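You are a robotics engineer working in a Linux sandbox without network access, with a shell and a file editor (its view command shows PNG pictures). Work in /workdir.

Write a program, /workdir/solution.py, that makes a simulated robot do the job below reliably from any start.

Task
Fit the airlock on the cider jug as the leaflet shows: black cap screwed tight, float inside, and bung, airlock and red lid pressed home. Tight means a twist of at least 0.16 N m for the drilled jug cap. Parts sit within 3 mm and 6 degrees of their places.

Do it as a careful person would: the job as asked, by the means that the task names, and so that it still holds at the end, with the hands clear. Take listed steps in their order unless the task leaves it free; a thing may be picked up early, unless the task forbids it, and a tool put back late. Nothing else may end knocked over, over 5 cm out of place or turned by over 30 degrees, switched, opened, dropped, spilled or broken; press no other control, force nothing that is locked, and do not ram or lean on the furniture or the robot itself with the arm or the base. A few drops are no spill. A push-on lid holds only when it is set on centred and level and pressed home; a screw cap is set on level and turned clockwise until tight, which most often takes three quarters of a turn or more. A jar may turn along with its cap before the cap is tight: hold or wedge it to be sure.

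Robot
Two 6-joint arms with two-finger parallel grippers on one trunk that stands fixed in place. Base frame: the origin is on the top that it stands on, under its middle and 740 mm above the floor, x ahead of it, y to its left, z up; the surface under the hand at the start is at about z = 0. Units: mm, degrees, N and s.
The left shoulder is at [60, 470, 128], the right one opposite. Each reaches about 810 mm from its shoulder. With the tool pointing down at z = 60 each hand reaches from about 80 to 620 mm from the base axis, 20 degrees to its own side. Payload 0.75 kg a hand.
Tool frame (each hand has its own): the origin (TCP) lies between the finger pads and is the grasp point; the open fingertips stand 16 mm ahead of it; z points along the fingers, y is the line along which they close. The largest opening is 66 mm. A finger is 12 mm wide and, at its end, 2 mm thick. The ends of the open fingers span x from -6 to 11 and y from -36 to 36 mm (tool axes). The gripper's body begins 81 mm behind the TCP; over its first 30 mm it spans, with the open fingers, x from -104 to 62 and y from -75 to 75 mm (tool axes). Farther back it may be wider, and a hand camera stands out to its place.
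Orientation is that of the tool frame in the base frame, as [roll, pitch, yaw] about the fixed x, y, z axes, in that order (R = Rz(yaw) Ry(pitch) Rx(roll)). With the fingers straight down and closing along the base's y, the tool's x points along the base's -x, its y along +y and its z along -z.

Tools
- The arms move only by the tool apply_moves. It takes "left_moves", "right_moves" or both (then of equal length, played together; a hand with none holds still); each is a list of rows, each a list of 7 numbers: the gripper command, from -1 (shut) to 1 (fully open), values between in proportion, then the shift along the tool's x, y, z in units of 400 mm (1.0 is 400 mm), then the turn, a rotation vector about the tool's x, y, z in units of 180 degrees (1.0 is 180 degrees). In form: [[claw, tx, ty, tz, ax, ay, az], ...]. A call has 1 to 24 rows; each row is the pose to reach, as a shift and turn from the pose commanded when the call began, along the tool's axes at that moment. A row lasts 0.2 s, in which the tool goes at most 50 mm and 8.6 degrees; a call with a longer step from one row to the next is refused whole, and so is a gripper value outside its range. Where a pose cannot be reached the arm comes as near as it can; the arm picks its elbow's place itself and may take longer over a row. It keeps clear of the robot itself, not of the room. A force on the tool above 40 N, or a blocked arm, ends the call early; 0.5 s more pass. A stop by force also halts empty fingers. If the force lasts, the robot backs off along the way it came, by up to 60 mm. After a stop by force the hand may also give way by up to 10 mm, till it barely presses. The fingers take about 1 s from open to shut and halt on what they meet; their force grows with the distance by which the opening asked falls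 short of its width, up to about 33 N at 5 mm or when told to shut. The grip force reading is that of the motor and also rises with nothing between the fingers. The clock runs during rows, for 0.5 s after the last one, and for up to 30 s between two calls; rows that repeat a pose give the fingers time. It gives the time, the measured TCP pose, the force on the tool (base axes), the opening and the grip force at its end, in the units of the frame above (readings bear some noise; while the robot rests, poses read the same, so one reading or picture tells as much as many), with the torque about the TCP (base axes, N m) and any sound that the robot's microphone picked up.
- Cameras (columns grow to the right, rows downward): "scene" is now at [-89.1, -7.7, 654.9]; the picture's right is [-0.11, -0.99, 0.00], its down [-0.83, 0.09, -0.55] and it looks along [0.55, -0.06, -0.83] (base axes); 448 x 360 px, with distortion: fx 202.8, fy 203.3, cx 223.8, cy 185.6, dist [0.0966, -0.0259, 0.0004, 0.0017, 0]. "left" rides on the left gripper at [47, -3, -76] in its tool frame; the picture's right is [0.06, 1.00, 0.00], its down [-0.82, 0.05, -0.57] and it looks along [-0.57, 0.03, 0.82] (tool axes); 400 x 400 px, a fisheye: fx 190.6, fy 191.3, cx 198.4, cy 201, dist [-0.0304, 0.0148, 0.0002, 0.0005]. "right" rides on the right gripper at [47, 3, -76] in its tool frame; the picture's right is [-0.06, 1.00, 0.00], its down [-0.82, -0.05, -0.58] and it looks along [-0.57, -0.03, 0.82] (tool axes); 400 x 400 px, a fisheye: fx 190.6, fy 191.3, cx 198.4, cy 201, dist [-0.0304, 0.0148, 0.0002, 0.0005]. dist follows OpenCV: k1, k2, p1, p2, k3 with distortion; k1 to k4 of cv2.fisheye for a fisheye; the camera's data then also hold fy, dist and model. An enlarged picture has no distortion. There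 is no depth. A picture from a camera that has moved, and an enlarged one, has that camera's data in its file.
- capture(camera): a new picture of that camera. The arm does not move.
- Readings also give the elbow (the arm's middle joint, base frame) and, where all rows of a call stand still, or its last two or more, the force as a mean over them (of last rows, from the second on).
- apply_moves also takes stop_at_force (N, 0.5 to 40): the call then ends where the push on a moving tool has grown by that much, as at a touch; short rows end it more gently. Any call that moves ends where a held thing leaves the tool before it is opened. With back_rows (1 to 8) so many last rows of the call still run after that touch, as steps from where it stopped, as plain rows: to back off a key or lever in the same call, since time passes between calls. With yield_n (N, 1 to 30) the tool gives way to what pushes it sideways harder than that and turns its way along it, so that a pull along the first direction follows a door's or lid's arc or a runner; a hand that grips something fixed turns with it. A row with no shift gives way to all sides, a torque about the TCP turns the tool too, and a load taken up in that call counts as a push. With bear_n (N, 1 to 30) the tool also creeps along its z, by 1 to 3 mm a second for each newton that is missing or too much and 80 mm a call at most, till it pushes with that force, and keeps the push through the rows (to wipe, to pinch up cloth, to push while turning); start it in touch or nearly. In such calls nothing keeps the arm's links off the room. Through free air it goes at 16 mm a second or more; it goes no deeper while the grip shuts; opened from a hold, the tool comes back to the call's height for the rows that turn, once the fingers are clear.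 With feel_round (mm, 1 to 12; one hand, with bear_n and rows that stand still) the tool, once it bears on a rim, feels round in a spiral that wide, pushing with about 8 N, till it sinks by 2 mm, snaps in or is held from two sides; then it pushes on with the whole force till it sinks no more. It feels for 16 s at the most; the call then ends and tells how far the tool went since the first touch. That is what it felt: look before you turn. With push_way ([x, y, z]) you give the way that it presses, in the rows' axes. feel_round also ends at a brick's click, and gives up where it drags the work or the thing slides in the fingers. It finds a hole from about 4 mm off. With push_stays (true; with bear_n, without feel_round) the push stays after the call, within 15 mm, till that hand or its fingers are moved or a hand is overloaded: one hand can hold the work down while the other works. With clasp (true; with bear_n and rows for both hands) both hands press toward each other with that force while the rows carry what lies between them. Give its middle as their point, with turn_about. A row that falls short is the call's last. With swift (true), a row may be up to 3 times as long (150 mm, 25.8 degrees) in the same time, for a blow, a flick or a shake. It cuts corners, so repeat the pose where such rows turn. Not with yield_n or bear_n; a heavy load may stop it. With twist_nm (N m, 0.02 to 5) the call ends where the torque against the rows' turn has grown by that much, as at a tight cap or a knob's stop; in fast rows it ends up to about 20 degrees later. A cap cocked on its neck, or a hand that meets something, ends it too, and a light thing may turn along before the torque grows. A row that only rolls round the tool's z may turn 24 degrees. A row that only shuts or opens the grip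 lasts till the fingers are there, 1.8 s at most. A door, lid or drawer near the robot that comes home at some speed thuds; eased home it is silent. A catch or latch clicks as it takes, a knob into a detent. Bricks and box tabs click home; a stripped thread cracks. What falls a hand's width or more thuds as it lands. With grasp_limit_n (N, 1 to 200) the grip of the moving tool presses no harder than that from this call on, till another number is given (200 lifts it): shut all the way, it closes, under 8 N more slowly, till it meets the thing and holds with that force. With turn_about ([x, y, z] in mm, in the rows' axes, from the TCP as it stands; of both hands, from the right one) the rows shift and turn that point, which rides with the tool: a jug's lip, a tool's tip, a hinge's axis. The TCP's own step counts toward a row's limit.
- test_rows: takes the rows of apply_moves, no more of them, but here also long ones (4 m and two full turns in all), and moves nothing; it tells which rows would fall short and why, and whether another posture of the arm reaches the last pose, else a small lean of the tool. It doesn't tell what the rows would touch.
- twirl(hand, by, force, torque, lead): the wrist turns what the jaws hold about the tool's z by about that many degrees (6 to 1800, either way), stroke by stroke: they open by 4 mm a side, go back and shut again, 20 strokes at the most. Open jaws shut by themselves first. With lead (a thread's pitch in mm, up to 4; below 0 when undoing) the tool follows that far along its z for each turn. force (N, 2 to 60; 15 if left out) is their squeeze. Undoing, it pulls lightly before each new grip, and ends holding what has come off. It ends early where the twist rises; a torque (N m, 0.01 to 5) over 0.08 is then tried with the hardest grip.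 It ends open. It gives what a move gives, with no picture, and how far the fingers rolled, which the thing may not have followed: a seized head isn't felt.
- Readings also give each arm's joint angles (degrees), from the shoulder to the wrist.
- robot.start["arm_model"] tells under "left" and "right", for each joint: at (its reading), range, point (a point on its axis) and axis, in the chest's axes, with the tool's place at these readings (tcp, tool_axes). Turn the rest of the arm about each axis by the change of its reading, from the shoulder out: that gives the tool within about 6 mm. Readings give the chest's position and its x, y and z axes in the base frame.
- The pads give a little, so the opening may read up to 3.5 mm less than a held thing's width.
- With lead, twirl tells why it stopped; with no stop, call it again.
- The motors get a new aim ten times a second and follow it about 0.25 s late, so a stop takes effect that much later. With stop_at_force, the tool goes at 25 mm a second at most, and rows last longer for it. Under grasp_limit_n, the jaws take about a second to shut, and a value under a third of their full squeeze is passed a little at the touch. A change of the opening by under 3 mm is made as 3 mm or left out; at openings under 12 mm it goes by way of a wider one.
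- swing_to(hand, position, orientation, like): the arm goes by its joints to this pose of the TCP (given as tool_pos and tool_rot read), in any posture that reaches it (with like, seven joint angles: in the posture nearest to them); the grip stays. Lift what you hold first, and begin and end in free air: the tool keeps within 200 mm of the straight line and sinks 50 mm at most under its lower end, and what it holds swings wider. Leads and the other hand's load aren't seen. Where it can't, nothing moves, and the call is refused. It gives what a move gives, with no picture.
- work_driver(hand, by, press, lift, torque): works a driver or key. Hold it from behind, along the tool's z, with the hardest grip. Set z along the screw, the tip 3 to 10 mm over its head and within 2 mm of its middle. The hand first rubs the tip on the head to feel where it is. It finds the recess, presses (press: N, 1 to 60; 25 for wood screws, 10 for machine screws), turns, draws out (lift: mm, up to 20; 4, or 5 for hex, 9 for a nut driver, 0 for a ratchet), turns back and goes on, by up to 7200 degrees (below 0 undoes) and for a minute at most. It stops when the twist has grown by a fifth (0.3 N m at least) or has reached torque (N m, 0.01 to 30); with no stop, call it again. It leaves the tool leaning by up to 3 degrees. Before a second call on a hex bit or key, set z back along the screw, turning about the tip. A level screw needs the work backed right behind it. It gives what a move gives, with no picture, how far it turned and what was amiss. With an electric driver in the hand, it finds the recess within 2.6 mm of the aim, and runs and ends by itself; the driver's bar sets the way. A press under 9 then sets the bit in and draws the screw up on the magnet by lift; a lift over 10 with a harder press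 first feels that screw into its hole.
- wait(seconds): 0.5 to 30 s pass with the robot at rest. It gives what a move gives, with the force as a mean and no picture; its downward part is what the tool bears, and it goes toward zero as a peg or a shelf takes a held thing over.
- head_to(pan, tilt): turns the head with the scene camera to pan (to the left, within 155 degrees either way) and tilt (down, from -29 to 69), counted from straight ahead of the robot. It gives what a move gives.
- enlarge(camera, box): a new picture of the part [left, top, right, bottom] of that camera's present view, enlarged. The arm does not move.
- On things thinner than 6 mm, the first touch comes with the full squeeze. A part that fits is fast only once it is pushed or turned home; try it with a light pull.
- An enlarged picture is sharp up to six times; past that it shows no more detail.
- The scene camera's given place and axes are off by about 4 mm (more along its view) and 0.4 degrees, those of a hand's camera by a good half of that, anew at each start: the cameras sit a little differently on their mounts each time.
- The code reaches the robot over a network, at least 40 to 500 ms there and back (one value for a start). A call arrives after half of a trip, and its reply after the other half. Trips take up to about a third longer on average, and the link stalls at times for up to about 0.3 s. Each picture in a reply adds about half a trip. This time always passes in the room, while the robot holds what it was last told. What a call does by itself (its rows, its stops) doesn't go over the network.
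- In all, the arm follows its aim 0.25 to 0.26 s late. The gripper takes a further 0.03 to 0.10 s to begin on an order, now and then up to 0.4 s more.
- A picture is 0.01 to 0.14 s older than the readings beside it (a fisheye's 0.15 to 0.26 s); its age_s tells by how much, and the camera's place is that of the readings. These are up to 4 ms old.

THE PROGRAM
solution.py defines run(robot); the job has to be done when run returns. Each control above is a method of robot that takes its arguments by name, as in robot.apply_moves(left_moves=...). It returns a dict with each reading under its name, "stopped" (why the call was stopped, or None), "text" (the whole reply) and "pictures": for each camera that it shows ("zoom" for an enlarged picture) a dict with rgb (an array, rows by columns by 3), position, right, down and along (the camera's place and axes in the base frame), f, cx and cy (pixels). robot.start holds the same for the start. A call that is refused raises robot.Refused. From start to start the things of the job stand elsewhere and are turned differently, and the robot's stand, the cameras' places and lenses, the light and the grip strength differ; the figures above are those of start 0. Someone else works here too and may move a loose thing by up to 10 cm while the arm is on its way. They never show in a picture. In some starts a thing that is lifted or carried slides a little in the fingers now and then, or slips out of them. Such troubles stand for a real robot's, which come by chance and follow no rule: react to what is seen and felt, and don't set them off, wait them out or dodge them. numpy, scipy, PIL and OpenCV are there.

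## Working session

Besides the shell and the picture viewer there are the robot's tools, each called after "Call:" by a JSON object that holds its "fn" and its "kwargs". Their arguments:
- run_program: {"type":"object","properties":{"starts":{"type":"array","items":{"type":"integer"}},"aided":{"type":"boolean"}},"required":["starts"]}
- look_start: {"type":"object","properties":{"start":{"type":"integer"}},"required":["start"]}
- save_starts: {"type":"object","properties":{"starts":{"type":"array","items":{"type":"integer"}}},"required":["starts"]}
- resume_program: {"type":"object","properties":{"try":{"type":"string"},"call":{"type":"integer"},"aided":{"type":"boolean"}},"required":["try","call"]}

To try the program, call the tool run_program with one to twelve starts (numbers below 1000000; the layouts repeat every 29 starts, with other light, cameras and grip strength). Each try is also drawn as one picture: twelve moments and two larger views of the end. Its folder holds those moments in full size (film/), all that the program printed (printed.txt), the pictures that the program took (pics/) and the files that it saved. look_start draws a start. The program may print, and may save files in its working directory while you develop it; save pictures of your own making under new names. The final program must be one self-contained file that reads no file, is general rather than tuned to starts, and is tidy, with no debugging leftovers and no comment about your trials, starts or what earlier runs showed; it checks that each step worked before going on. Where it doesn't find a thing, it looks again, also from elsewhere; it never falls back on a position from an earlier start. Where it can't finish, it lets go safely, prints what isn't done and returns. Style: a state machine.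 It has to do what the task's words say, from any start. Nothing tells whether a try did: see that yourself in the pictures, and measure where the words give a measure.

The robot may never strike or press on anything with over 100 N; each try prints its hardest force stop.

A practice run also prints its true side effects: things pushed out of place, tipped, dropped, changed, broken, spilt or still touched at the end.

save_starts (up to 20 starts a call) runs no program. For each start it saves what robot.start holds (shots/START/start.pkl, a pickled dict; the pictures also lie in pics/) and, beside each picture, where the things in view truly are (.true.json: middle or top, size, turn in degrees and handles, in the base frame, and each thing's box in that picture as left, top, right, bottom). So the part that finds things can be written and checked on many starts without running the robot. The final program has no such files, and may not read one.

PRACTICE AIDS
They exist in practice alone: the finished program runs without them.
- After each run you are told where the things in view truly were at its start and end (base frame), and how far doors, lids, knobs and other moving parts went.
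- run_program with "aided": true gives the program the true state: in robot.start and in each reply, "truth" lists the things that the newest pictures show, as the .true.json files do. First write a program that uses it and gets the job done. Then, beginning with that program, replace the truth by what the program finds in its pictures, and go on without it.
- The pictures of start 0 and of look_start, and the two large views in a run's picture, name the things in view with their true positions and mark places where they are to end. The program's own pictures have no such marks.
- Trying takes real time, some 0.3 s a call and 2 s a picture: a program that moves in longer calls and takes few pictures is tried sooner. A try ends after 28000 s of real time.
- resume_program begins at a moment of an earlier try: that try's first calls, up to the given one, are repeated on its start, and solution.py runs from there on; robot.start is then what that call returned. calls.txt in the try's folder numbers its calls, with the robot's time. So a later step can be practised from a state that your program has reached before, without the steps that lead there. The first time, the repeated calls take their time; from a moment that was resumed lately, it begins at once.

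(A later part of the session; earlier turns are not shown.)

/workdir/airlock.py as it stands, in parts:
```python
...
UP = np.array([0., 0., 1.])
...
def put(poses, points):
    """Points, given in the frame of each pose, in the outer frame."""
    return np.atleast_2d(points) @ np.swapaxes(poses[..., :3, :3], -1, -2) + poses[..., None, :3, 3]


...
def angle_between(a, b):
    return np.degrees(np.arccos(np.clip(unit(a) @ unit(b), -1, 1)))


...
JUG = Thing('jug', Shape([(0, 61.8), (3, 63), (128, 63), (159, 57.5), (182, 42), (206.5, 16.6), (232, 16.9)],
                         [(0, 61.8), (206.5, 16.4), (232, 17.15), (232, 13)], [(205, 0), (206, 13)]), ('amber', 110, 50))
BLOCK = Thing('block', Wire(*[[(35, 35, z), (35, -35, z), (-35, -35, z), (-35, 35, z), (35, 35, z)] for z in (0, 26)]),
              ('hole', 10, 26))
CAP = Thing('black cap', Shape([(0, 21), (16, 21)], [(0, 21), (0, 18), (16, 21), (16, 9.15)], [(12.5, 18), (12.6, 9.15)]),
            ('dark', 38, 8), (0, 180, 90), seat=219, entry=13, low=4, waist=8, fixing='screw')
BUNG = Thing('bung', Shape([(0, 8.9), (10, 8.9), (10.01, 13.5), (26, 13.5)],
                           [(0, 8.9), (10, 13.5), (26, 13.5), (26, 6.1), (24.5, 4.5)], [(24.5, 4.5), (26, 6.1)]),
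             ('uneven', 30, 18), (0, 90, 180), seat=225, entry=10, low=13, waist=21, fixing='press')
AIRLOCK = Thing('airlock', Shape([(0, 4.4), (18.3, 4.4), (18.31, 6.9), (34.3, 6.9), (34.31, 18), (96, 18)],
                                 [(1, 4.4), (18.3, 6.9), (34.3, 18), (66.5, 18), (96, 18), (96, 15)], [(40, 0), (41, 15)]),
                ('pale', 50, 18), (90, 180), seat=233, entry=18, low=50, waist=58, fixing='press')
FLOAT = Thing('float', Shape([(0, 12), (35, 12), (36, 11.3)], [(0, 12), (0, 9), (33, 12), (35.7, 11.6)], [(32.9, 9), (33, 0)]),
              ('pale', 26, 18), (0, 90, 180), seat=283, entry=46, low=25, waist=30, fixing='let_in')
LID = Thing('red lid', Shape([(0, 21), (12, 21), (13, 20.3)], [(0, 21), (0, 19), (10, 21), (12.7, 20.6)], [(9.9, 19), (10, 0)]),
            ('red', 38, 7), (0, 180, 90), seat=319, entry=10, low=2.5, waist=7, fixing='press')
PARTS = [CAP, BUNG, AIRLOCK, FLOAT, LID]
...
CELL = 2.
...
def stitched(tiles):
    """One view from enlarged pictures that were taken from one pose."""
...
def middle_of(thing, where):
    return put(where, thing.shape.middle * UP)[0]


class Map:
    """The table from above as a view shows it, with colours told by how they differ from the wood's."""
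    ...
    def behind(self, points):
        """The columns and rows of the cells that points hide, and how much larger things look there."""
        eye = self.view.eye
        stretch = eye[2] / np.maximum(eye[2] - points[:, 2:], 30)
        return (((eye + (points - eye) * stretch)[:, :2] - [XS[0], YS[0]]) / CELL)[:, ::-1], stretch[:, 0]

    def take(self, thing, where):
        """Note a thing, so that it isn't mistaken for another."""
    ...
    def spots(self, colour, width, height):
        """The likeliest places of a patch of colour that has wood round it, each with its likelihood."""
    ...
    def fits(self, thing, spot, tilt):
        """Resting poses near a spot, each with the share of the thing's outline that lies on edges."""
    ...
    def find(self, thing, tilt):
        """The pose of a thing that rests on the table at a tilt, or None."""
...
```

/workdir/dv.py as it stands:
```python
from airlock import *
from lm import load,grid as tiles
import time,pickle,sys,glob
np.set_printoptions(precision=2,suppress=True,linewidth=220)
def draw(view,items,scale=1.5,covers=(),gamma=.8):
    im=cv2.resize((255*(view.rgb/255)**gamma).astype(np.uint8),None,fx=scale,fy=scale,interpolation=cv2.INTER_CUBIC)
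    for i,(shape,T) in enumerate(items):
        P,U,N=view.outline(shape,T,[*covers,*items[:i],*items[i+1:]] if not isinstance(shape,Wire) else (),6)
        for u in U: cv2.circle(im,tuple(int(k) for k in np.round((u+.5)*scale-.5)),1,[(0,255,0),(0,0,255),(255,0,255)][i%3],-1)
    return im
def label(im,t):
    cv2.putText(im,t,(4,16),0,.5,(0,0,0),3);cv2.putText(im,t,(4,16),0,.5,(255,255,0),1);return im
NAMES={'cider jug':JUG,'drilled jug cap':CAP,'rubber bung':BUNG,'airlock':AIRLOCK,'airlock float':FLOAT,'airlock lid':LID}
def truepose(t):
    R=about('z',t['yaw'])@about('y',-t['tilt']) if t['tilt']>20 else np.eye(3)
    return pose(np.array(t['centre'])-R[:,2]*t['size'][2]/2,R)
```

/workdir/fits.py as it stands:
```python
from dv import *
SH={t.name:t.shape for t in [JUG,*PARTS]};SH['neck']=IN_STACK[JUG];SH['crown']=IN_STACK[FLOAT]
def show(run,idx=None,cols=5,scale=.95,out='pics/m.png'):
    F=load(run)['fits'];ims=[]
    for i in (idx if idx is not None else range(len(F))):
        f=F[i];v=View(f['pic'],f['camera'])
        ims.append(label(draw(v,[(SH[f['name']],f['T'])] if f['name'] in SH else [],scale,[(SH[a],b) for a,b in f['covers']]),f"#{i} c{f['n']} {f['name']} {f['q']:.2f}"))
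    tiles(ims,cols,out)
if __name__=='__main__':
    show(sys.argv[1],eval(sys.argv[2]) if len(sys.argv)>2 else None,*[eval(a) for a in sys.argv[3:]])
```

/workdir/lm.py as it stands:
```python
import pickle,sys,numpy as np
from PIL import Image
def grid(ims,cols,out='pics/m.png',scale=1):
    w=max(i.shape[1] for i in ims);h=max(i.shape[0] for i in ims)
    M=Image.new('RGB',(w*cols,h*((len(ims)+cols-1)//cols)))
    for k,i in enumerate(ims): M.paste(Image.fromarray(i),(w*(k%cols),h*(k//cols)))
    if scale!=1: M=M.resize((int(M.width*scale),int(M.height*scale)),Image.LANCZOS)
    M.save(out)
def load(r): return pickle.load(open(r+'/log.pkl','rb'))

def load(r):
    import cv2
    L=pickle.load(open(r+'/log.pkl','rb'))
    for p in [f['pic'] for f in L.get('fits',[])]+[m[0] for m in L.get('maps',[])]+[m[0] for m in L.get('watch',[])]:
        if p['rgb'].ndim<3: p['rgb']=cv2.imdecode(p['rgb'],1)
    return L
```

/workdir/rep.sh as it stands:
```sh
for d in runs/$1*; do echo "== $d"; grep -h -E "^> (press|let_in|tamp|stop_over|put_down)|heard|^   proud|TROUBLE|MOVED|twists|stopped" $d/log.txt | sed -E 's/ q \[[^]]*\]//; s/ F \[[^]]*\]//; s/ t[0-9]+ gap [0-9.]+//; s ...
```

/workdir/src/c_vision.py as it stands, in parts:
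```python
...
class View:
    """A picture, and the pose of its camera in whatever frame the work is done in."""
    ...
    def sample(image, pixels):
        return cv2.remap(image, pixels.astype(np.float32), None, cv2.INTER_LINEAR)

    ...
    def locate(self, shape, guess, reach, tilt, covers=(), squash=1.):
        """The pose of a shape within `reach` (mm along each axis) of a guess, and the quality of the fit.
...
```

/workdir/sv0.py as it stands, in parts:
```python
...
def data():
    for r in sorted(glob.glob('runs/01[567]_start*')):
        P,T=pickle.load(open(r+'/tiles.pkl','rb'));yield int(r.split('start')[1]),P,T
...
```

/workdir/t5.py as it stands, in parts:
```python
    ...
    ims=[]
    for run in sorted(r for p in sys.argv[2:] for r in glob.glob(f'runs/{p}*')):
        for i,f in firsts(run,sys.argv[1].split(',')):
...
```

View /workdir/pics/m.png

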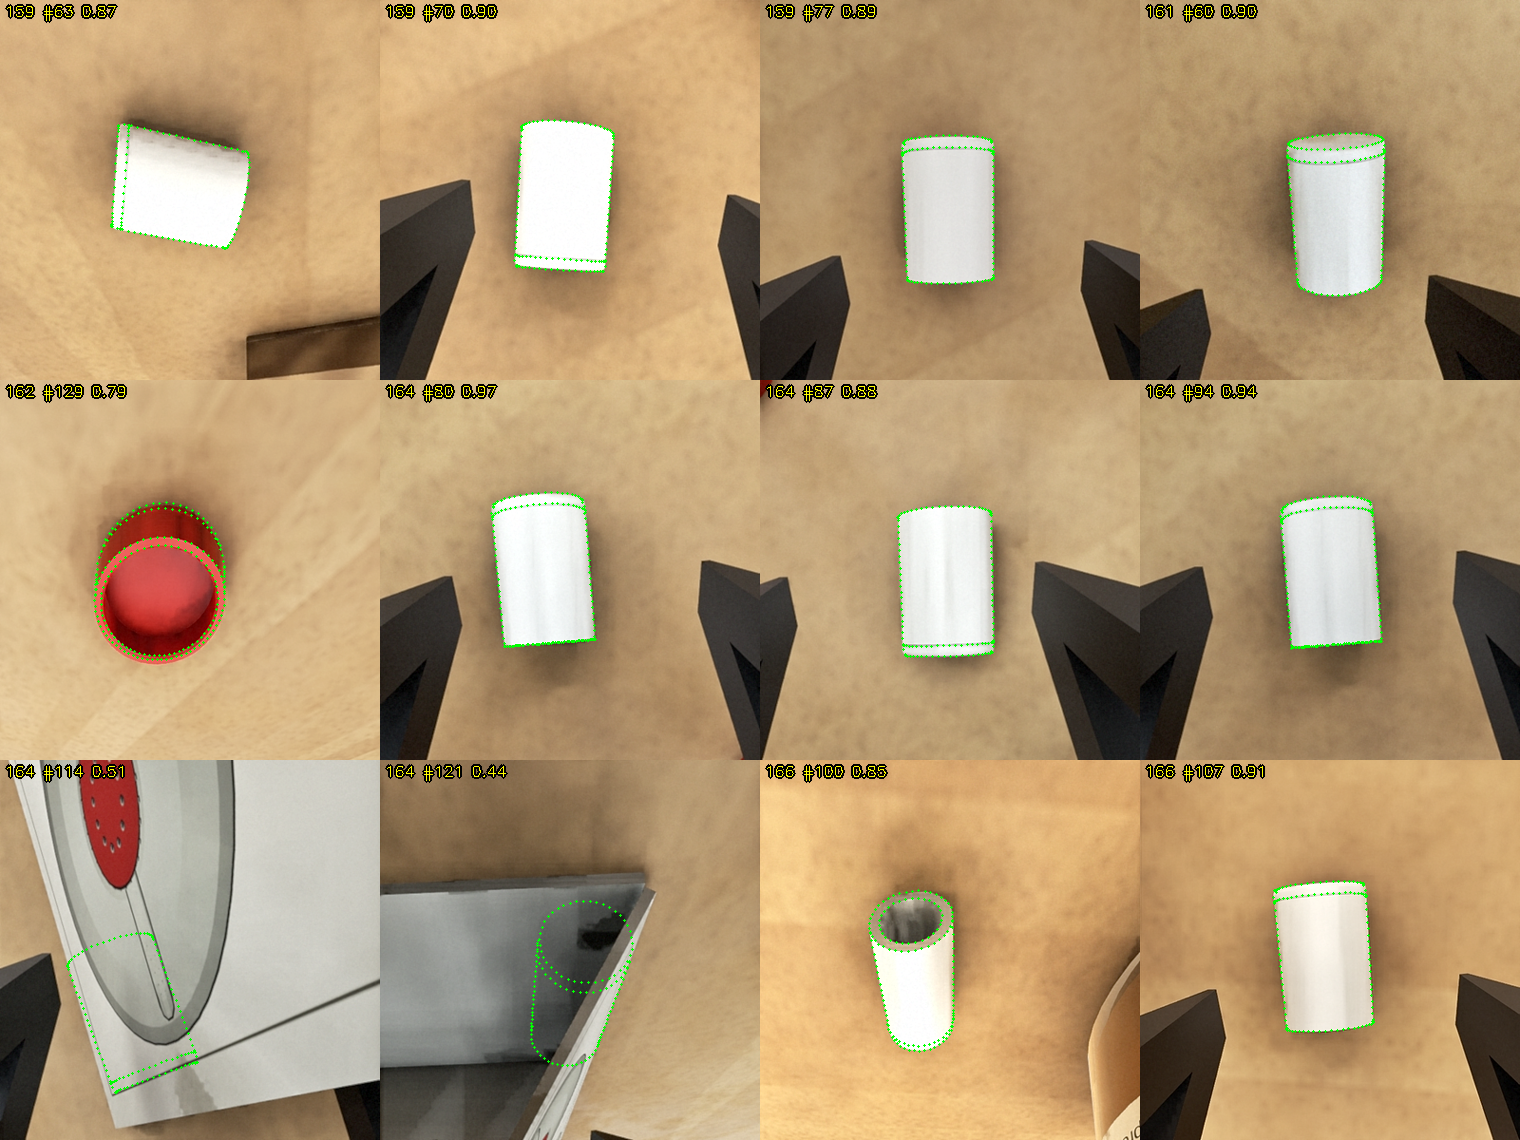

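```bash
cd /workdir && cat > t7.py <<'E'
from dv import *
from fits import SH
for run in sorted(r for p in sys.argv[2:] for r in glob.glob(f'runs/{p}*')):
    try: F=load(run)['fits']
    except Exception: continue
    for i,f in enumerate(F):
        if f['name']==sys.argv[1] and f['reach'][0]<20 and i<130 and abs(f['reach'][0]-5)>.1:
            v=View(f['pic'],f['camera']);s=SH[f['name']]
            T,q=v.locate(s,f['guess'],f['reach'],f['tilt'],[(SH[a],b) for a,b in f['covers']],f['squash'])
            d=put(T,0*UP)[0]-put(f['T'],0*UP)[0]
            print(run[5:],i,f['reach'][0],f"{f['q']:.2f}->{q:.2f}",d.round(1),f"{angle_between(T[:3,2],f['T'][:3,2]):.1f}", 'old-guess',(f['T']-f['guess'])[:3,3].round(1),'new-guess',(T-f['guess'])[:3,3].round(1))
E
python3 t7.py "red lid" 021 022_start165 020;  python3 t7.py "float" 021 022_start165; cat sv0.py
```

```text
021_start151 44 8 0.91->0.90 [-0.5  0.   0.8] 0.6 old-guess [-0.1 -0.1 -1.1] new-guess [-0.7 -0.  -0.3]
021_start151 45 6 0.81->0.80 [0.2 0.  0.1] 1.3 old-guess [-1.4 -0.   1.8] new-guess [-1.2 -0.   1.9]
021_start151 46 6 0.81->0.84 [-0.   0.   0.3] 0.5 old-guess [-0.2  0.1  0.1] new-guess [-0.2  0.2  0.4]
021_start151 49 6 0.82->0.88 [-0.   0.   0.3] 0.6 old-guess [ 0.1 -0.  -0. ] new-guess [ 0.1 -0.   0.3]
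021_start151 51 10 0.82->0.90 [-0.2  0.3  0.6] 0.7 old-guess [-0.   0.1 -0.3] new-guess [-0.2  0.4  0.4]
021_start153 43 8 0.89->0.89 [-0.6  0.1  0.9] 0.5 old-guess [0.7 0.9 1.4] new-guess [0.1 1.  2.2]
021_start153 44 6 0.79->0.82 [ 0.2 -0.1  0.1] 1.4 old-guess [-0.6 -0.6 -0.4] new-guess [-0.4 -0.6 -0.3]
021_start153 45 6 0.75->0.85 [-0.4 -0.4  0.8] 1.4 old-guess [ 0.1  0.1 -0.2] new-guess [-0.3 -0.3  0.6]
021_start153 48 6 0.75->0.82 [ 0.5  0.3 -0.1] 1.7 old-guess [-0.3 -0.2  0.4] new-guess [0.1 0.1 0.3]
021_start153 50 10 0.88->0.92 [-0.1 -0.2  0.6] 0.9 old-guess [0.9 0.9 0.6] new-guess [0.8 0.8 1.2]
021_start155 70 8 0.87->0.85 [-0.6  0.4  1. ] 0.3 old-guess [-0.1  0.6  0.8] new-guess [-0.7  1.   1.8]
021_start155 71 6 0.78->0.84 [-0.1  0.1  0.4] 0.4 old-guess [-1.  -0.1  0.9] new-guess [-1.1  0.   1.3]
021_start155 72 6 0.79->0.86 [ 0.  -0.   0.3] 0.6 old-guess [ 0.1 -0.1 -0.5] new-guess [ 0.2 -0.1 -0.2]
021_start155 75 6 0.81->0.87 [-0.1  0.1  0.4] 0.5 old-guess [-0. -0. -0.] new-guess [-0.1  0.   0.4]
021_start155 78 6 0.80->0.92 [-0.1  0.1  0.4] 0.5 old-guess [-0.  0.  0.] new-guess [-0.1  0.1  0.4]
021_start155 81 6 0.79->0.89 [-0.2  0.2  0.5] 0.8 old-guess [ 0.2 -0.1 -0.7] new-guess [ 0.1  0.1 -0.2]
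021_start155 83 10 0.91->0.91 [-0.3  0.3  0.9] 0.6 old-guess [-0.   0.  -0.3] new-guess [-0.4  0.4  0.6]
021_start158 54 8 0.84->0.86 [-0.1  0.5  0.8] 0.4 old-guess [0.2 0.4 0.4] new-guess [0.1 0.9 1.2]
021_start158 55 6 0.74->0.82 [-0.   0.2  0.4] 0.6 old-guess [ 0.5 -0.9  1.4] new-guess [ 0.5 -0.6  1.9]
021_start158 56 6 0.75->0.87 [0.1 0.1 0.3] 0.6 old-guess [-0.4  0.2  0.2] new-guess [-0.3  0.3  0.6]
021_start158 59 6 0.73->0.87 [-0.1  0.2  0.4] 0.6 old-guess [ 0.1 -0.1 -0.1] new-guess [0.  0.2 0.3]
021_start158 61 10 0.88->0.83 [-0.7  0.9  1.2] 0.6 old-guess [ 0.5 -0.6 -1.1] new-guess [-0.2  0.3  0.1]
022_start165 106 8 0.85->0.90 [-0.3 -0.6  0.7] 0.7 old-guess [-0.2 -0.4 -0.4] new-guess [-0.5 -1.   0.3]
022_start165 107 6 0.68->0.78 [-0.  -0.1  0.3] 0.8 old-guess [ 0.3 -0.6  1. ] new-guess [ 0.3 -0.6  1.2]
022_start165 115 8 0.86->0.90 [-0.5 -0.6  0.9] 0.5 old-guess [-0.6 -0.4  0.6] new-guess [-1.1 -1.   1.4]
022_start165 116 6 0.71->0.83 [0.  0.  0.3] 0.9 old-guess [-1.   0.6  0.6] new-guess [-1.   0.7  0.9]
022_start165 117 6 0.66->0.79 [-0.1 -0.3  0.4] 0.7 old-guess [-0.1  0.1  0. ] new-guess [-0.2 -0.1  0.4]
022_start165 120 6 0.68->0.78 [0.  0.2 0.1] 1.1 old-guess [-0.  -0.3  0.1] new-guess [-0.  -0.1  0.2]
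022_start165 122 10 0.90->0.90 [-0.1 -0.5  0.7] 0.7 old-guess [ 0.   0.1 -0.4] new-guess [-0.1 -0.4  0.3]
021_start151 34 8 0.92->0.88 [-0.6  0.3  0.4] 3.2 old-guess [0.3 0.5 0.1] new-guess [-0.3  0.7  0.5]
021_start151 35 6 0.78->0.89 [-0.7  0.2  0.8] 0.7 old-guess [3.4 0.4 0.3] new-guess [2.7 0.6 1. ]
021_start151 36 6 0.79->0.90 [-0.4  0.5  0.7] 1.5 old-guess [-0.5  0.1 -0. ] new-guess [-0.9  0.6  0.7]
021_start151 39 6 0.81->0.87 [-0.4  0.7  0.7] 0.5 old-guess [ 0.  -0.4 -0.7] new-guess [-0.4  0.2  0.1]
021_start153 33 8 0.83->0.85 [0.2 0.1 0.6] 0.0 old-guess [ 0.6 -1.2 -0.5] new-guess [ 0.8 -1.1  0.1]
021_start153 34 6 0.79->0.89 [-0.7 -0.5  0.8] 1.4 old-guess [ 0.4  1.7 -1.4] new-guess [-0.4  1.2 -0.6]
021_start153 35 6 0.76->0.91 [-0.4 -1.   0.7] 0.5 old-guess [0.  0.1 0. ] new-guess [-0.3 -0.9  0.7]
021_start153 38 6 0.74->0.90 [-0.4 -0.7  0.7] 0.4 old-guess [ 0.  -0.2  0. ] new-guess [-0.3 -0.9  0.7]
021_start155 60 8 0.80->0.77 [-0.  -0.5  0.4] 0.9 old-guess [-0.2  0.6 -0.6] new-guess [-0.2  0.1 -0.3]
021_start155 61 6 0.79->0.76 [-0.4  1.2  0.5] 1.3 old-guess [-0.2 -2.5 -0.6] new-guess [-0.7 -1.3 -0.1]
021_start155 62 6 0.76->0.86 [-0.3  0.6  0.4] 0.3 old-guess [-0.8  0.1  0.1] new-guess [-1.1  0.7  0.5]
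021_start155 65 6 0.82->0.86 [-0.  -0.   0.3] 0.4 old-guess [-0.4  0.7  0.1] new-guess [-0.4  0.7  0.4]
021_start158 44 8 0.86->0.82 [1.2 0.2 1.2] 0.6 old-guess [-0.8  0.2 -0.3] new-guess [0.4 0.3 0.8]
021_start158 45 6 0.83->0.93 [0.8 0.1 0.7] 0.7 old-guess [-1.4 -0.8  0.5] new-guess [-0.6 -0.7  1.2]
021_start158 46 6 0.77->0.91 [-0.5  0.3  0.7] 0.6 old-guess [-0.2  0.5  0. ] new-guess [-0.7  0.9  0.7]
021_start158 49 6 0.70->0.87 [-0.5  0.3  0.7] 0.7 old-guess [0.1 0.  0. ] new-guess [-0.5  0.4  0.7]
022_start165 87 8 0.82->0.88 [-0.   0.   0.6] 0.7 old-guess [-0.2 -0.6 -1.2] new-guess [-0.3 -0.5 -0.6]
022_start165 88 6 0.82->0.88 [-0.3  0.6  0.7] 0.7 old-guess [ 0.3 -1.7 -0.7] new-guess [-0.  -1.1 -0. ]
022_start165 96 8 0.82->0.85 [-0.2  0.3  0.7] 0.7 old-guess [-0.3 -0.7 -1.8] new-guess [-0.5 -0.4 -1. ]
022_start165 97 6 0.79->0.90 [-0.3  0.7  0.7] 0.6 old-guess [ 1.2 -1.2 -0.3] new-guess [ 0.9 -0.5  0.5]
022_start165 98 6 0.74->0.90 [-0.2 -0.8  0.8] 0.6 old-guess [-0.1  0.   0. ] new-guess [-0.3 -0.8  0.8]
022_start165 101 6 0.74->0.82 [-0.6 -2.3  0.8] 6.1 old-guess [ 0.4  1.7 -0.1] new-guess [-0.2 -0.6  0.7]
from dv import *
def data():
    for r in sorted(glob.glob('runs/01[567]_start*')):
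        P,T=pickle.load(open(r+'/tiles.pkl','rb'));yield int(r.split('start')[1]),P,T
def mosaic(tiles):
    f=np.mean([t['f'] for t in tiles])
    corners=np.array([(np.array(c)-[t['cx'],t['cy']])*f/t['f'] for t in tiles for c in((0,0),t['rgb'].shape[1::-1])])
    low=corners.min(0);size=tuple((corners.max(0)-low).astype(int))
    rgb=np.zeros((size[1],size[0],3),np.uint8)
    for t in tiles:
        s=f/t['f'];M=np.array([[s,0,-low[0]-s*t['cx']],[0,s,-low[1]-s*t['cy']]])
        cv2.warpAffine(t['rgb'],M,size,rgb,cv2.INTER_LINEAR,cv2.BORDER_TRANSPARENT)
    return dict(tiles[0],rgb=rgb,f=f,cx=-low[0],cy=-low[1])
if __name__=='__main__':
    ims=[]
    for n,P,T in data():
        m=mosaic(P[1:]);print(n,P[0]['f'],m['rgb'].shape,np.median(m['rgb'][300:600,400:900].reshape(-1,3),0));ims.append(label(m['rgb'].copy(),str(n)))
    for k in range(0,29,6): tiles(ims[k:k+6],2,f'pics/mos{k}.png',.75)
```

```bash
cd /workdir && sh rep.sh 021 3000 | tr ';' '\n' | grep -A1 let_in | grep proud | tr '\n' ' '; cat > t8.py <<'E'
from dv import *
from sv0 import data
def cands(m,thing,tilt):
    for likelihood,spot in m.spots(*thing.mark):
        best=None
        for where,quality in m.fits(thing,spot,tilt):
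            axis=m.behind(put(where,np.linspace(.1,.9,12)[:,None]*thing.shape.top*UP))[0]
            filled=View.sample(m.colours[thing.mark[0]].astype(np.float32),axis[None]).mean()
            s=quality*(quality>.45)+.4*likelihood+.3*filled
            if best is None or s>best[0]: best=(s,quality,likelihood,filled,where)
        yield best
def band(m,thing,where):
    masks=[]
    for extra in (5,16):
        k=np.zeros(m.taken.shape,np.uint8);h=np.linspace(0,thing.shape.top,30)
        cells,st=m.behind(put(where,h[:,None]*UP))
        for c,r in zip(cells.astype(int).tolist(),(np.interp(h,*thing.shape.outer.T)+extra)*st/CELL): cv2.circle(k,c,int(r),1,-1)
        masks.append(k)
    b=(masks[1]-masks[0])>0
    return np.maximum(m.colours['wood'],m.taken)[b].mean() if b.any() else 0
R=[]
for n,P,T in data():
    m=Map(stitched(P[1:]));found={}
    for th in (JUG,AIRLOCK,CAP,LID,FLOAT,BLOCK,BUNG):
        if th in PARTS:
            c=max(cands(m,th,th.rests[0]),key=lambda c:c[0],default=None)
            if c and c[0]>1.0: R.append((n,th.name,True,th.rests[0],*c[:4],band(m,th,c[4]),middle_of(th,c[4]).round()))
        w=m.find(th,th.rests[0])
        if w is not None: m.take(th,w)
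    for th in PARTS:
        for tilt in th.rests:
            for c in cands(m,th,tilt):
                if c[0]>.9: R.append((n,th.name,False,tilt,*c[:4],band(m,th,c[4]),middle_of(th,c[4]).round()))
    print(n,end=' ',flush=True)
pickle.dump(R,open('t8.pkl','wb'))
E
timeout 570 python3 t8.py
```

```text
 proud 1.3  proud -1.7  proud 1.4  proud -2.0 116 117 118 119 120 121 122 123 124 125 126 127 128 
```

```bash
cd /workdir && sed -i "s/^    print(n,end=' ',flush=True)/    print(n,end=' ',flush=True);pickle.dump(R,open('t8.pkl','wb'))/" t8.py && (OMP_NUM_THREADS=1 OPENBLAS_NUM_THREADS=1 nohup python3 t8.py > t8.out 2>&1 &); sed -n '168,200p' runs/022_start166/log.txt | cut -c1-200; grep -n -B12 -A8 "lid is not in the fingers" runs/022_start162/log.txt | head -60 | cut -c1-200
```

```text
   watch#48 c312 0.09
   fit#54 c314 bung q=0.64 shift [-1.3 -0.6  0.4] tilt [ 0.1 -0.5 -0. ]
   fit#55 c314 bung q=0.65 shift [-1.4 -0.6  0.4] tilt [ 0.1 -0.5 -0. ]
   fit#56 c314 bung q=0.64 shift [-0.1  1.   1. ] tilt [-10.9 -10.3   2. ]
   fit#57 c314 bung q=0.66 shift [-6.1 -4.4  9.6] tilt [4.7 7.2 1.5]
   fit#58 c315 black cap q=0.90 shift [-10.    0.1   1.5] tilt [ 0.9 -0.3 -0. ]
> set_on    bung r c315 t350 gap 18.9 F [-2.5 -6.8 -1.8] q [ 64.  25.  62. -33.  45.  41.] off [ 9.3 -3.  41.9]
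   fit#59 c318 black cap q=0.99 shift [ 0.1 -0.2 -0.5] tilt [ 0.7 -0.1 -0. ]
   fit#60 c323 bung q=0.68 shift [-0. -0.  0.] tilt [ 0.  -0.1 -0. ]
   fit#61 c324 black cap q=0.98 shift [ 0.7 -0.1  0.2] tilt [ 0.5  0.  -0. ]
> press     bung r c335 t370 gap 18.9 F [ -5.1 -13.   -0.8] q [ 65.  24.  70. -39.  38.  49.] off [-0.1  1.   0.6]
> tamp      bung r c345 t381 gap 47.4 F [ -5.4 -11.   -6.5] q [ 65.  25.  64. -35.  45.  44.]
   fit#62 c347 bung q=0.58 shift [-4.3  0.9 -0.2] tilt [ 1.4  0.5 -0. ]
   !! call 364 heard thud, thud
> inspect   bung r c364 t401 gap 18.5 F [ -7.5 -12.4  -6.5] q [59. 26. 57.  0. 50.  1.]
   fit#63 c366 bung q=0.30 shift [-10.3  -6.   -4.9] tilt [ 0.5  0.6 -0. ]
   TROUBLE inspect c366: Trouble('the bung is not where it was')
   proud -0.2
> back_off  bung r c366 t403 gap 47.4 F [ 6.7 14.   4. ] q [ 66.  25.  63. -34.  45.  42.]
> survey    bung r c368 t406 gap 47.4 F [ -5.7 -13.3  -6.5] q [ 65.  26.  57. -31.  50.  39.]
   map#3 jug @0 (array([397.,  84., 116.]), array([0., 0., 1.]))
   map#3 airlock @90 (array([ 280., -103.,   18.]), array([0.2, 1. , 0. ]))
   map#3 red lid @0 (array([ 351., -177.,    6.]), array([0., 0., 1.]))
   map#3 float @0 (array([361., -49.,  18.]), array([0., 0., 1.]))
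   map#3 block @0 (array([ 252., -216.,    0.]), array([0., 0., 1.]))
   map#3 bung @0 None
   map#3 bung @90 (array([132., -17.,  14.]), array([1., 0., 0.]))
> plan      bung r c376 t412 gap 47.4 F [ 3.3 -0.4  5.4] q [-29. -35.  95.  -0. 105.   0.]
> pick      bung r c376 t412 gap 47.4 F [ 3.3 -0.4  5.4] q [-29. -35.  95.  -0. 105.   0.]
   watch#49 c378 0.03
   watch#50 c380 0.18
   watch#51 c382 0.14
   watch#52 c384 0.05
275-> let_in    loat l c546 t810 gap 23.0 F [ 6.8 -8.3  6. ] q [-44.   9.  58.   4.  79.  -5.] off [ 0.1  1.1 42.3]
276-> inspect   loat l c548 t813 gap 44.3 F [ -8.4   7.7 -10.7] q [-44.  12.  46.   4.  88.  -4.]
277-   fit#116 c550 airlock q=0.90 shift [ 0.2 -0.6 -0.3] tilt [-0.2  0.1 -0. ]
278-   fit#117 c551 crown q=0.77 shift [-3.8 -0.2  2.9] tilt [-2.   1.6 -0.1]
279-   proud 2.9
280-> plan       lid l c551 t814 gap 44.3 F [-1.5  3.8 -3.1] q [-44.  12.  46.   4.  88.  -5.]
281-> pick       lid l c551 t814 gap 44.3 F [-1.5  3.8 -3.1] q [-44.  12.  46.   4.  88.  -5.]
282-   watch#35 c553 0.01
283-   watch#36 c555 0.41
284-   watch#37 c557 0.25
285-   fit#118 c559 red lid q=0.93 shift [ 3.5  2.3 -5.3] tilt [ 0.9 -0.3 -0. ]
286-   fit#119 c561 red lid q=0.85 shift [0.1 0.8 0.9] tilt [ 0.2 -0.8 -0. ]
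287:   TROUBLE pick c567: Trouble('the red lid is not in the fingers')
288-> back_off   lid l c567 t837 gap 0.0 F [ 0.4 -1.9 -4.5] q [-62.  51.  44.   3.  45.  -5.] off [ -30.7 -284.6 -219.5]
289-> survey     lid l c571 t843 gap 62.3 F [-8.5 15.7 -3.3] q [-62.  53.  26.   3.  66.  -5.]
290-   map#7 jug @0 (array([431., 139., 116.]), array([0., 0., 1.]))
291-   map#7 red lid @0 (array([ 401., -141.,    6.]), array([0., 0., 1.]))
292-   map#7 block @0 (array([259., -16.,   0.]), array([0., 0., 1.]))
293-> plan       lid l c580 t852 gap 62.3 F [ 0.  -0.5 -4.8] q [ 31. -35.  94.  -0. 107.   0.]
294-> pick       lid l c580 t852 gap 62.3 F [ 0.  -0.5 -4.8] q [ 31. -35.  94.  -0. 107.   0.]
295-   watch#38 c582 0.03
--
303-   fit#122 c594 red lid q=0.59 shift [  4.2  -3.4 -12.1] tilt [7.5 5.3 9.7]
304-   fit#123 c594 red lid q=0.59 shift [  4.2  -3.6 -12.3] tilt [-3.9 -3.5  9.8]
305-   fit#124 c594 red lid q=0.59 shift [  4.2  -3.6 -12.4] tilt [ 3.9  3.5 -9.8]
306-   fit#125 c594 red lid q=0.93 shift [ 1.6  0.  -0.7] tilt [ 0.8 -0.4 -0. ]
307-   fit#126 c594 red lid q=0.94 shift [ 1.6  0.  -0.7] tilt [-0.9  0.5  0. ]
308-   fit#127 c596 red lid q=0.84 shift [-0.1  0.7  0.4] tilt [ 0.4 -0.4 -0. ]
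309-   fit#128 c603 red lid q=0.76 shift [0.4 0.4 0.4] tilt [ 0.2  0.3 -0. ]
310-> carry      lid l c603 t886 gap 41.0 F [ 0.6 -1.4 -4.9] q [-62.  50.  47.   2.  44.  -4.] off [ -28.6 -278.6 -223.5]
311-   DROPPED red lid from [ 399. -136.   91.]
312-   watch#44 c606 0.15
313-   watch#45 c608 0.25
314-   watch#46 c610 0.25
315:   TROUBLE carry c611: Trouble('the red lid is not in the fingers')
316-> back_off   lid l c611 t898 gap 0.0 F [ 6.9 -6.8  5.1] q [-45.   5.  61.   4.  74.  -6.] off [-1.4 -1.2 46.3]
317-> survey     lid l c614 t903 gap 62.3 F [-6.4  7.2 -9.9] q [-45.   8.  49.   5.  84.  -6.]
318-   map#8 jug @0 (array([431., 139., 116.]), array([0., 0., 1.]))
319-   map#8 red lid @0 (array([ 329., -165.,    6.]), array([0., 0., 1.]))
320-   map#8 block @0 (array([252., -16.,   0.]), array([0., 0., 1.]))
321-> plan       lid l c622 t908 gap 62.3 F [4.  0.5 5.3] q [ 32. -35.  94.  -0. 106.   1.]
322-> pick       lid l c622 t908 gap 62.3 F [4.  0.5 5.3] q [ 32. -35.  94.  -0. 106.   1.]
323-   watch#47 c624 0.32
```

```bash
cd /workdir && cat tr.py | head -20; python3 - <<'E'
import sys; sys.path.insert(0,'/workdir')
from dv import *
for run,side,a,b in (('022_start162','left',557,568),('022_start166','right',324,367)):
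    L=load('runs/'+run)
    for n,name,k,r in L['calls']:
        if a<=n<=b and f'{side}_tool_pos' in r:
            tr={t['name']:t['centre'] for t in r.get('truth') or [] if t['name'] in ('airlock lid','rubber bung') and (t['name']=='airlock lid')==(side=='left')}
            print(n,name,r['clock'],r[f'{side}_tool_pos'],r[f'{side}_wrist_force'],r[f'{side}_opening'],r.get('heard'),r.get('stopped'),list(tr.values()))
E
sed -n '120,168p' runs/022_start166/log.txt | grep -v watch | cut -c1-160
```

```text
from dv import *
r=sys.argv[1];a,b=int(sys.argv[2]),int(sys.argv[3])
L=load(r)['calls']
for n,name,k,rep in L:
    if not a<=n<=b: continue
    s='left' if 'left_moves' in k or k.get('camera')=='left' or k.get('hand')=='left' else 'right'
    if name in('enlarge','capture'): print(n,name,k);continue
    rows=np.array(k.get(s+'_moves',[[0]*7]))
    q=np.array(rep[s+'_joint angles'])
    print(n,name[:5],s[0],f"t{rep['clock']:.1f}",len(rows),'last',(rows[-1,1:4]*400).round(1),(rows[-1,4:]*180).round(1),'gap',rep.get(s+'_opening'),'pos',rep.get(s+'_tool_pos'),'q',q[[0,1,3,4,5,6]],'F',rep[s+'_wrist_force'])
558 apply_moves 824.5 [387.7, -145.6, 90.8] [2.1, -3.7, 2.2] 62.3 None None [[390.0, -149.0, 7.0]]
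560 apply_moves 827.1 [387.0, -144.9, 45.4] [0.7, -2.3, 2.7] 62.3 None None [[390.0, -149.0, 7.0]]
562 apply_moves 829.2 [389.0, -141.5, 14.8] [-1.0, 1.7, 4.7] 62.3 None None [[390.0, -149.0, 7.0]]
563 apply_moves 830.5 [390.0, -143.3, 14.6] [-8.1, 14.2, 5.1] 62.3 None None [[390.0, -149.0, 7.0]]
564 apply_moves 831.8 [390.7, -144.3, 14.9] [-4.0, 6.1, 3.3] 62.3 None None [[390.0, -149.0, 7.0]]
565 apply_moves 833.1 [391.7, -142.6, 24.3] [8.3, -14.5, -3.0] 62.3 None None [[390.0, -149.0, 7.0]]
566 apply_moves 835.0 [391.1, -144.0, 28.1] [6.9, -12.0, -2.8] 0.0 None None [[392.0, -145.0, 7.0]]
567 apply_moves 837.0 [389.9, -143.6, 88.1] [0.4, -1.9, -4.5] 0.0 None None [[392.0, -145.0, 7.0]]
568 apply_moves 838.3 [390.8, -142.1, 89.4] [5.2, -6.8, -1.1] 0.0 None None [[392.0, -145.0, 7.0]]
325 apply_moves 360.0 [393.2, 65.2, 252.2] [0.6, 1.6, 4.0] 18.9 None None [[385.0, 79.0, 258.0]]
326 apply_moves 360.9 [393.0, 65.2, 254.4] [-0.6, 0.8, -4.5] 18.9 None None [[385.0, 79.0, 260.0]]
327 apply_moves 361.9 [393.8, 64.4, 255.6] [4.7, 9.3, 0.3] 18.9 None None [[386.0, 78.0, 261.0]]
328 apply_moves 362.8 [391.8, 65.3, 255.3] [4.5, 8.5, -0.1] 18.9 None None [[384.0, 79.0, 261.0]]
329 apply_moves 363.8 [391.7, 65.3, 255.4] [5.5, 10.3, 2.3] 18.9 None None [[384.0, 79.0, 261.0]]
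330 apply_moves 364.8 [392.7, 65.5, 254.0] [6.4, 12.4, 3.4] 18.9 None None [[384.0, 79.0, 259.0]]
331 apply_moves 365.7 [390.4, 64.5, 249.4] [1.1, 4.1, -0.9] 18.9 None None [[382.0, 78.0, 255.0]]
332 apply_moves 366.7 [393.9, 65.5, 245.5] [0.4, 1.9, 3.6] 18.9 None None [[386.0, 79.0, 251.0]]
333 apply_moves 367.6 [394.3, 65.5, 244.5] [6.7, 12.6, 4.0] 18.9 None None [[386.0, 79.0, 249.0]]
334 apply_moves 368.6 [392.4, 65.2, 244.3] [5.7, 12.7, 2.8] 18.9 None None [[384.0, 79.0, 249.0]]
335 apply_moves 369.6 [392.6, 65.9, 244.2] [-5.1, -13.0, -0.8] 18.9 None None [[384.0, 80.0, 249.0]]
336 apply_moves 370.5 [393.9, 65.5, 243.3] [0.2, -2.8, 8.8] 18.9 None None [[386.0, 80.0, 248.0]]
337 apply_moves 371.5 [394.1, 65.2, 243.5] [4.5, 6.3, 18.3] 18.9 None None [[386.0, 80.0, 248.0]]
338 apply_moves 372.4 [394.2, 65.1, 243.6] [-0.5, 0.3, 21.8] 18.9 None None [[386.0, 80.0, 248.0]]
339 apply_moves 373.4 [394.3, 65.0, 243.8] [-3.6, -10.1, 25.8] 18.9 None None [[386.0, 80.0, 248.0]]
340 apply_moves 374.3 [394.0, 64.6, 243.0] [-1.3, -2.8, 30.2] 18.5 None None [[386.0, 79.0, 248.0]]
341 apply_moves 375.3 [394.0, 64.6, 243.0] [0.1, -0.3, 35.2] 18.5 None None [[386.0, 79.0, 248.0]]
342 apply_moves 376.2 [394.0, 64.6, 242.9] [0.4, -3.0, 31.3] 18.5 None None [[385.0, 79.0, 248.0]]
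343 apply_moves 378.2 [393.2, 65.2, 242.4] [-1.7, -2.4, 2.7] 18.5 None None [[385.0, 79.0, 248.0]]
344 apply_moves 379.4 [396.7, 61.4, 243.1] [-1.5, -3.7, 3.7] 47.4 None None [[386.0, 79.0, 248.0]]
345 apply_moves 380.6 [396.4, 62.7, 264.4] [-5.4, -11.0, -6.5] 47.4 None None [[386.0, 79.0, 248.0]]
346 apply_moves 382.6 [389.0, 67.1, 291.1] [-8.8, -12.3, -6.1] 18.5 None None [[386.0, 79.0, 248.0]]
348 apply_moves 384.2 [388.5, 68.5, 266.2] [8.4, 12.1, 5.5] 18.5 None None [[386.0, 79.0, 248.0]]
349 apply_moves 385.1 [387.4, 67.6, 266.3] [4.4, 6.6, 4.5] 18.5 None None [[386.0, 79.0, 248.0]]
350 apply_moves 386.1 [386.6, 68.2, 266.2] [2.0, 5.1, 10.2] 18.5 None None [[386.0, 79.0, 248.0]]
351 apply_moves 387.1 [387.3, 69.0, 266.0] [3.4, 5.7, 13.3] 18.5 None None [[386.0, 79.0, 248.0]]
352 apply_moves 388.0 [389.0, 67.2, 259.5] [-3.5, -8.1, -3.0] 18.5 None None [[385.0, 80.0, 248.0]]
353 apply_moves 389.1 [387.4, 68.5, 256.5] [3.1, 4.8, 0.1] 18.5 None None [[383.0, 81.0, 248.0]]
354 apply_moves 390.0 [387.3, 68.2, 256.5] [7.6, 12.5, 5.4] 18.5 None None [[383.0, 81.0, 248.0]]
355 apply_moves 391.0 [387.2, 66.6, 256.6] [8.5, 12.8, 6.3] 18.5 None None [[383.0, 81.0, 248.0]]
356 apply_moves 392.1 [387.0, 67.1, 256.3] [2.8, 3.6, 7.7] 18.5 None None [[383.0, 81.0, 248.0]]
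357 apply_moves 393.0 [386.7, 66.0, 256.2] [1.9, 5.6, 16.5] 18.5 None None [[383.0, 81.0, 248.0]]
358 apply_moves 394.0 [386.7, 65.7, 256.2] [2.6, 5.9, 22.7] 18.5 None None [[383.0, 81.0, 248.0]]
359 apply_moves 395.1 [386.8, 65.6, 256.3] [-2.2, -5.4, 25.5] 18.5 None None [[383.0, 81.0, 248.0]]
360 apply_moves 396.1 [386.6, 65.3, 256.5] [-2.2, -3.1, 31.1] 18.5 None None [[383.0, 81.0, 248.0]]
361 apply_moves 397.0 [386.7, 65.3, 256.5] [-1.8, -4.7, 32.5] 18.5 None None [[383.0, 81.0, 248.0]]
362 apply_moves 398.0 [386.7, 65.2, 256.5] [3.0, 4.4, 37.5] 18.5 None None [[383.0, 81.0, 248.0]]
363 apply_moves 399.9 [385.7, 65.3, 256.4] [-0.7, 2.4, 6.0] 18.5 None None [[383.0, 81.0, 248.0]]
364 apply_moves 401.1 [385.4, 66.4, 273.5] [-7.5, -12.4, -6.5] 18.5 thud, thud None [[210.0, -28.0, 46.0]]
365 apply_moves 403.1 [392.0, 67.8, 270.6] [6.7, 14.0, 4.0] 47.4 None None [[130.0, -23.0, 13.0]]
367 apply_moves 404.6 [392.2, 67.4, 270.9] [-0.1, 0.0, 0.2] 47.4 None None [[130.0, -23.0, 13.0]]
> plan      bung r c253 t290 gap 47.4 F [ -3.5 -13.    0.9] q [ 72.  44.  62.  46.  44. -63.]
> pick      bung l c253 t290 gap 62.2 F [2.8 1.5 4.5] q [ 30. -35.  95.  -0. 105.   0.]
   fit#33 c269 bung q=0.76 shift [ 4.1 -2.6 -1.5] tilt [-0.8  1.1 -0.2]
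   fit#34 c269 bung q=0.73 shift [12.1  3.4 -2.2] tilt [ 3.6 -5.5  0.3]
   fit#35 c269 bung q=0.37 shift [ 4.1 -1.5  7.1] tilt [ 0.6  6.2 -0.3]
   fit#36 c269 bung q=0.38 shift [ 5.  -1.1  5.1] tilt [-5.8 -8.7  1. ]
   fit#37 c269 bung q=0.75 shift [ 4.1 -2.6 -2.7] tilt [ 5.4 -6.2 -0.3]
   fit#38 c269 bung q=0.75 shift [ 4.1 -2.6 -2.6] tilt [-3.7  5.6 -0.3]
   fit#39 c269 bung q=0.73 shift [12.   3.4 -2.2] tilt [-5.4  6.3  0.3]
> plan      bung l c269 t307 gap 47.4 F [ 1.6 -0.3  2.4] q [-53.  -5. 129. -21.  59. -74.]
> pick      bung r c269 t307 gap 47.4 F [-2.2  2.2 -8. ] q [-29. -35.  96.  -1. 105.   0.]
   fit#40 c289 bung q=0.70 shift [1.7 3.7 2.5] tilt [-1.2  1.8 -2.7]
   fit#41 c289 bung q=0.41 shift [-7.3 -1.9 -1.2] tilt [ 1.  -0.6 10.7]
   fit#42 c289 bung q=0.34 shift [-4.1 -2.3 -0.5] tilt [-2.7 -0.6  0.9]
   fit#43 c289 bung q=0.70 shift [1.7 3.6 1.4] tilt [ 2.3 -3.5 -3. ]
   fit#44 c289 bung q=0.38 shift [-3.8 -6.1 10.1] tilt [-3.9  4.   0.3]
   fit#45 c289 bung q=0.81 shift [-6.7 -2.2  1.6] tilt [ 6.9 -8.4  2.2]
   fit#46 c289 bung q=0.81 shift [-6.6 -2.2  1.7] tilt [-2.2  3.4  2.4]
   fit#47 c291 bung q=0.56 shift [-0.2 -0.8 -0. ] tilt [-0.4  0.6 -2.1]
   fit#48 c298 bung q=0.53 shift [ 0.8  5.1 -0.3] tilt [-0.4  0.9 -4.5]
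   fit#49 c298 bung q=0.55 shift [ 0.8  5.2 -0.2] tilt [-0.1  0.4 -4.7]
   fit#50 c298 bung q=0.55 shift [ 0.6  5.  -1.8] tilt [ 0.1 -3.2  9.9]
   fit#51 c298 bung q=0.32 shift [-0.9  2.   4.1] tilt [-0.8 -1.  -5.9]
   fit#52 c298 bung q=0.36 shift [-7.7 -4.   6.6] tilt [-1.9 -0.1  3.6]
   fit#53 c298 bung q=0.39 shift [-3.   2.1  0.2] tilt [1.9 0.7 3. ]
> carry     bung r c298 t337 gap 18.9 F [ 0.9 -0.5 -5. ] q [  85.   52.   46.  -25.   55. -112.] off [-198.6  129.1 -159.9]
```

```bash
cd /workdir && python3 fits.py runs/022_start166 "[43,44,45,54,57,60,61,62,63]" 5 .75
```

```text
(no output)
```

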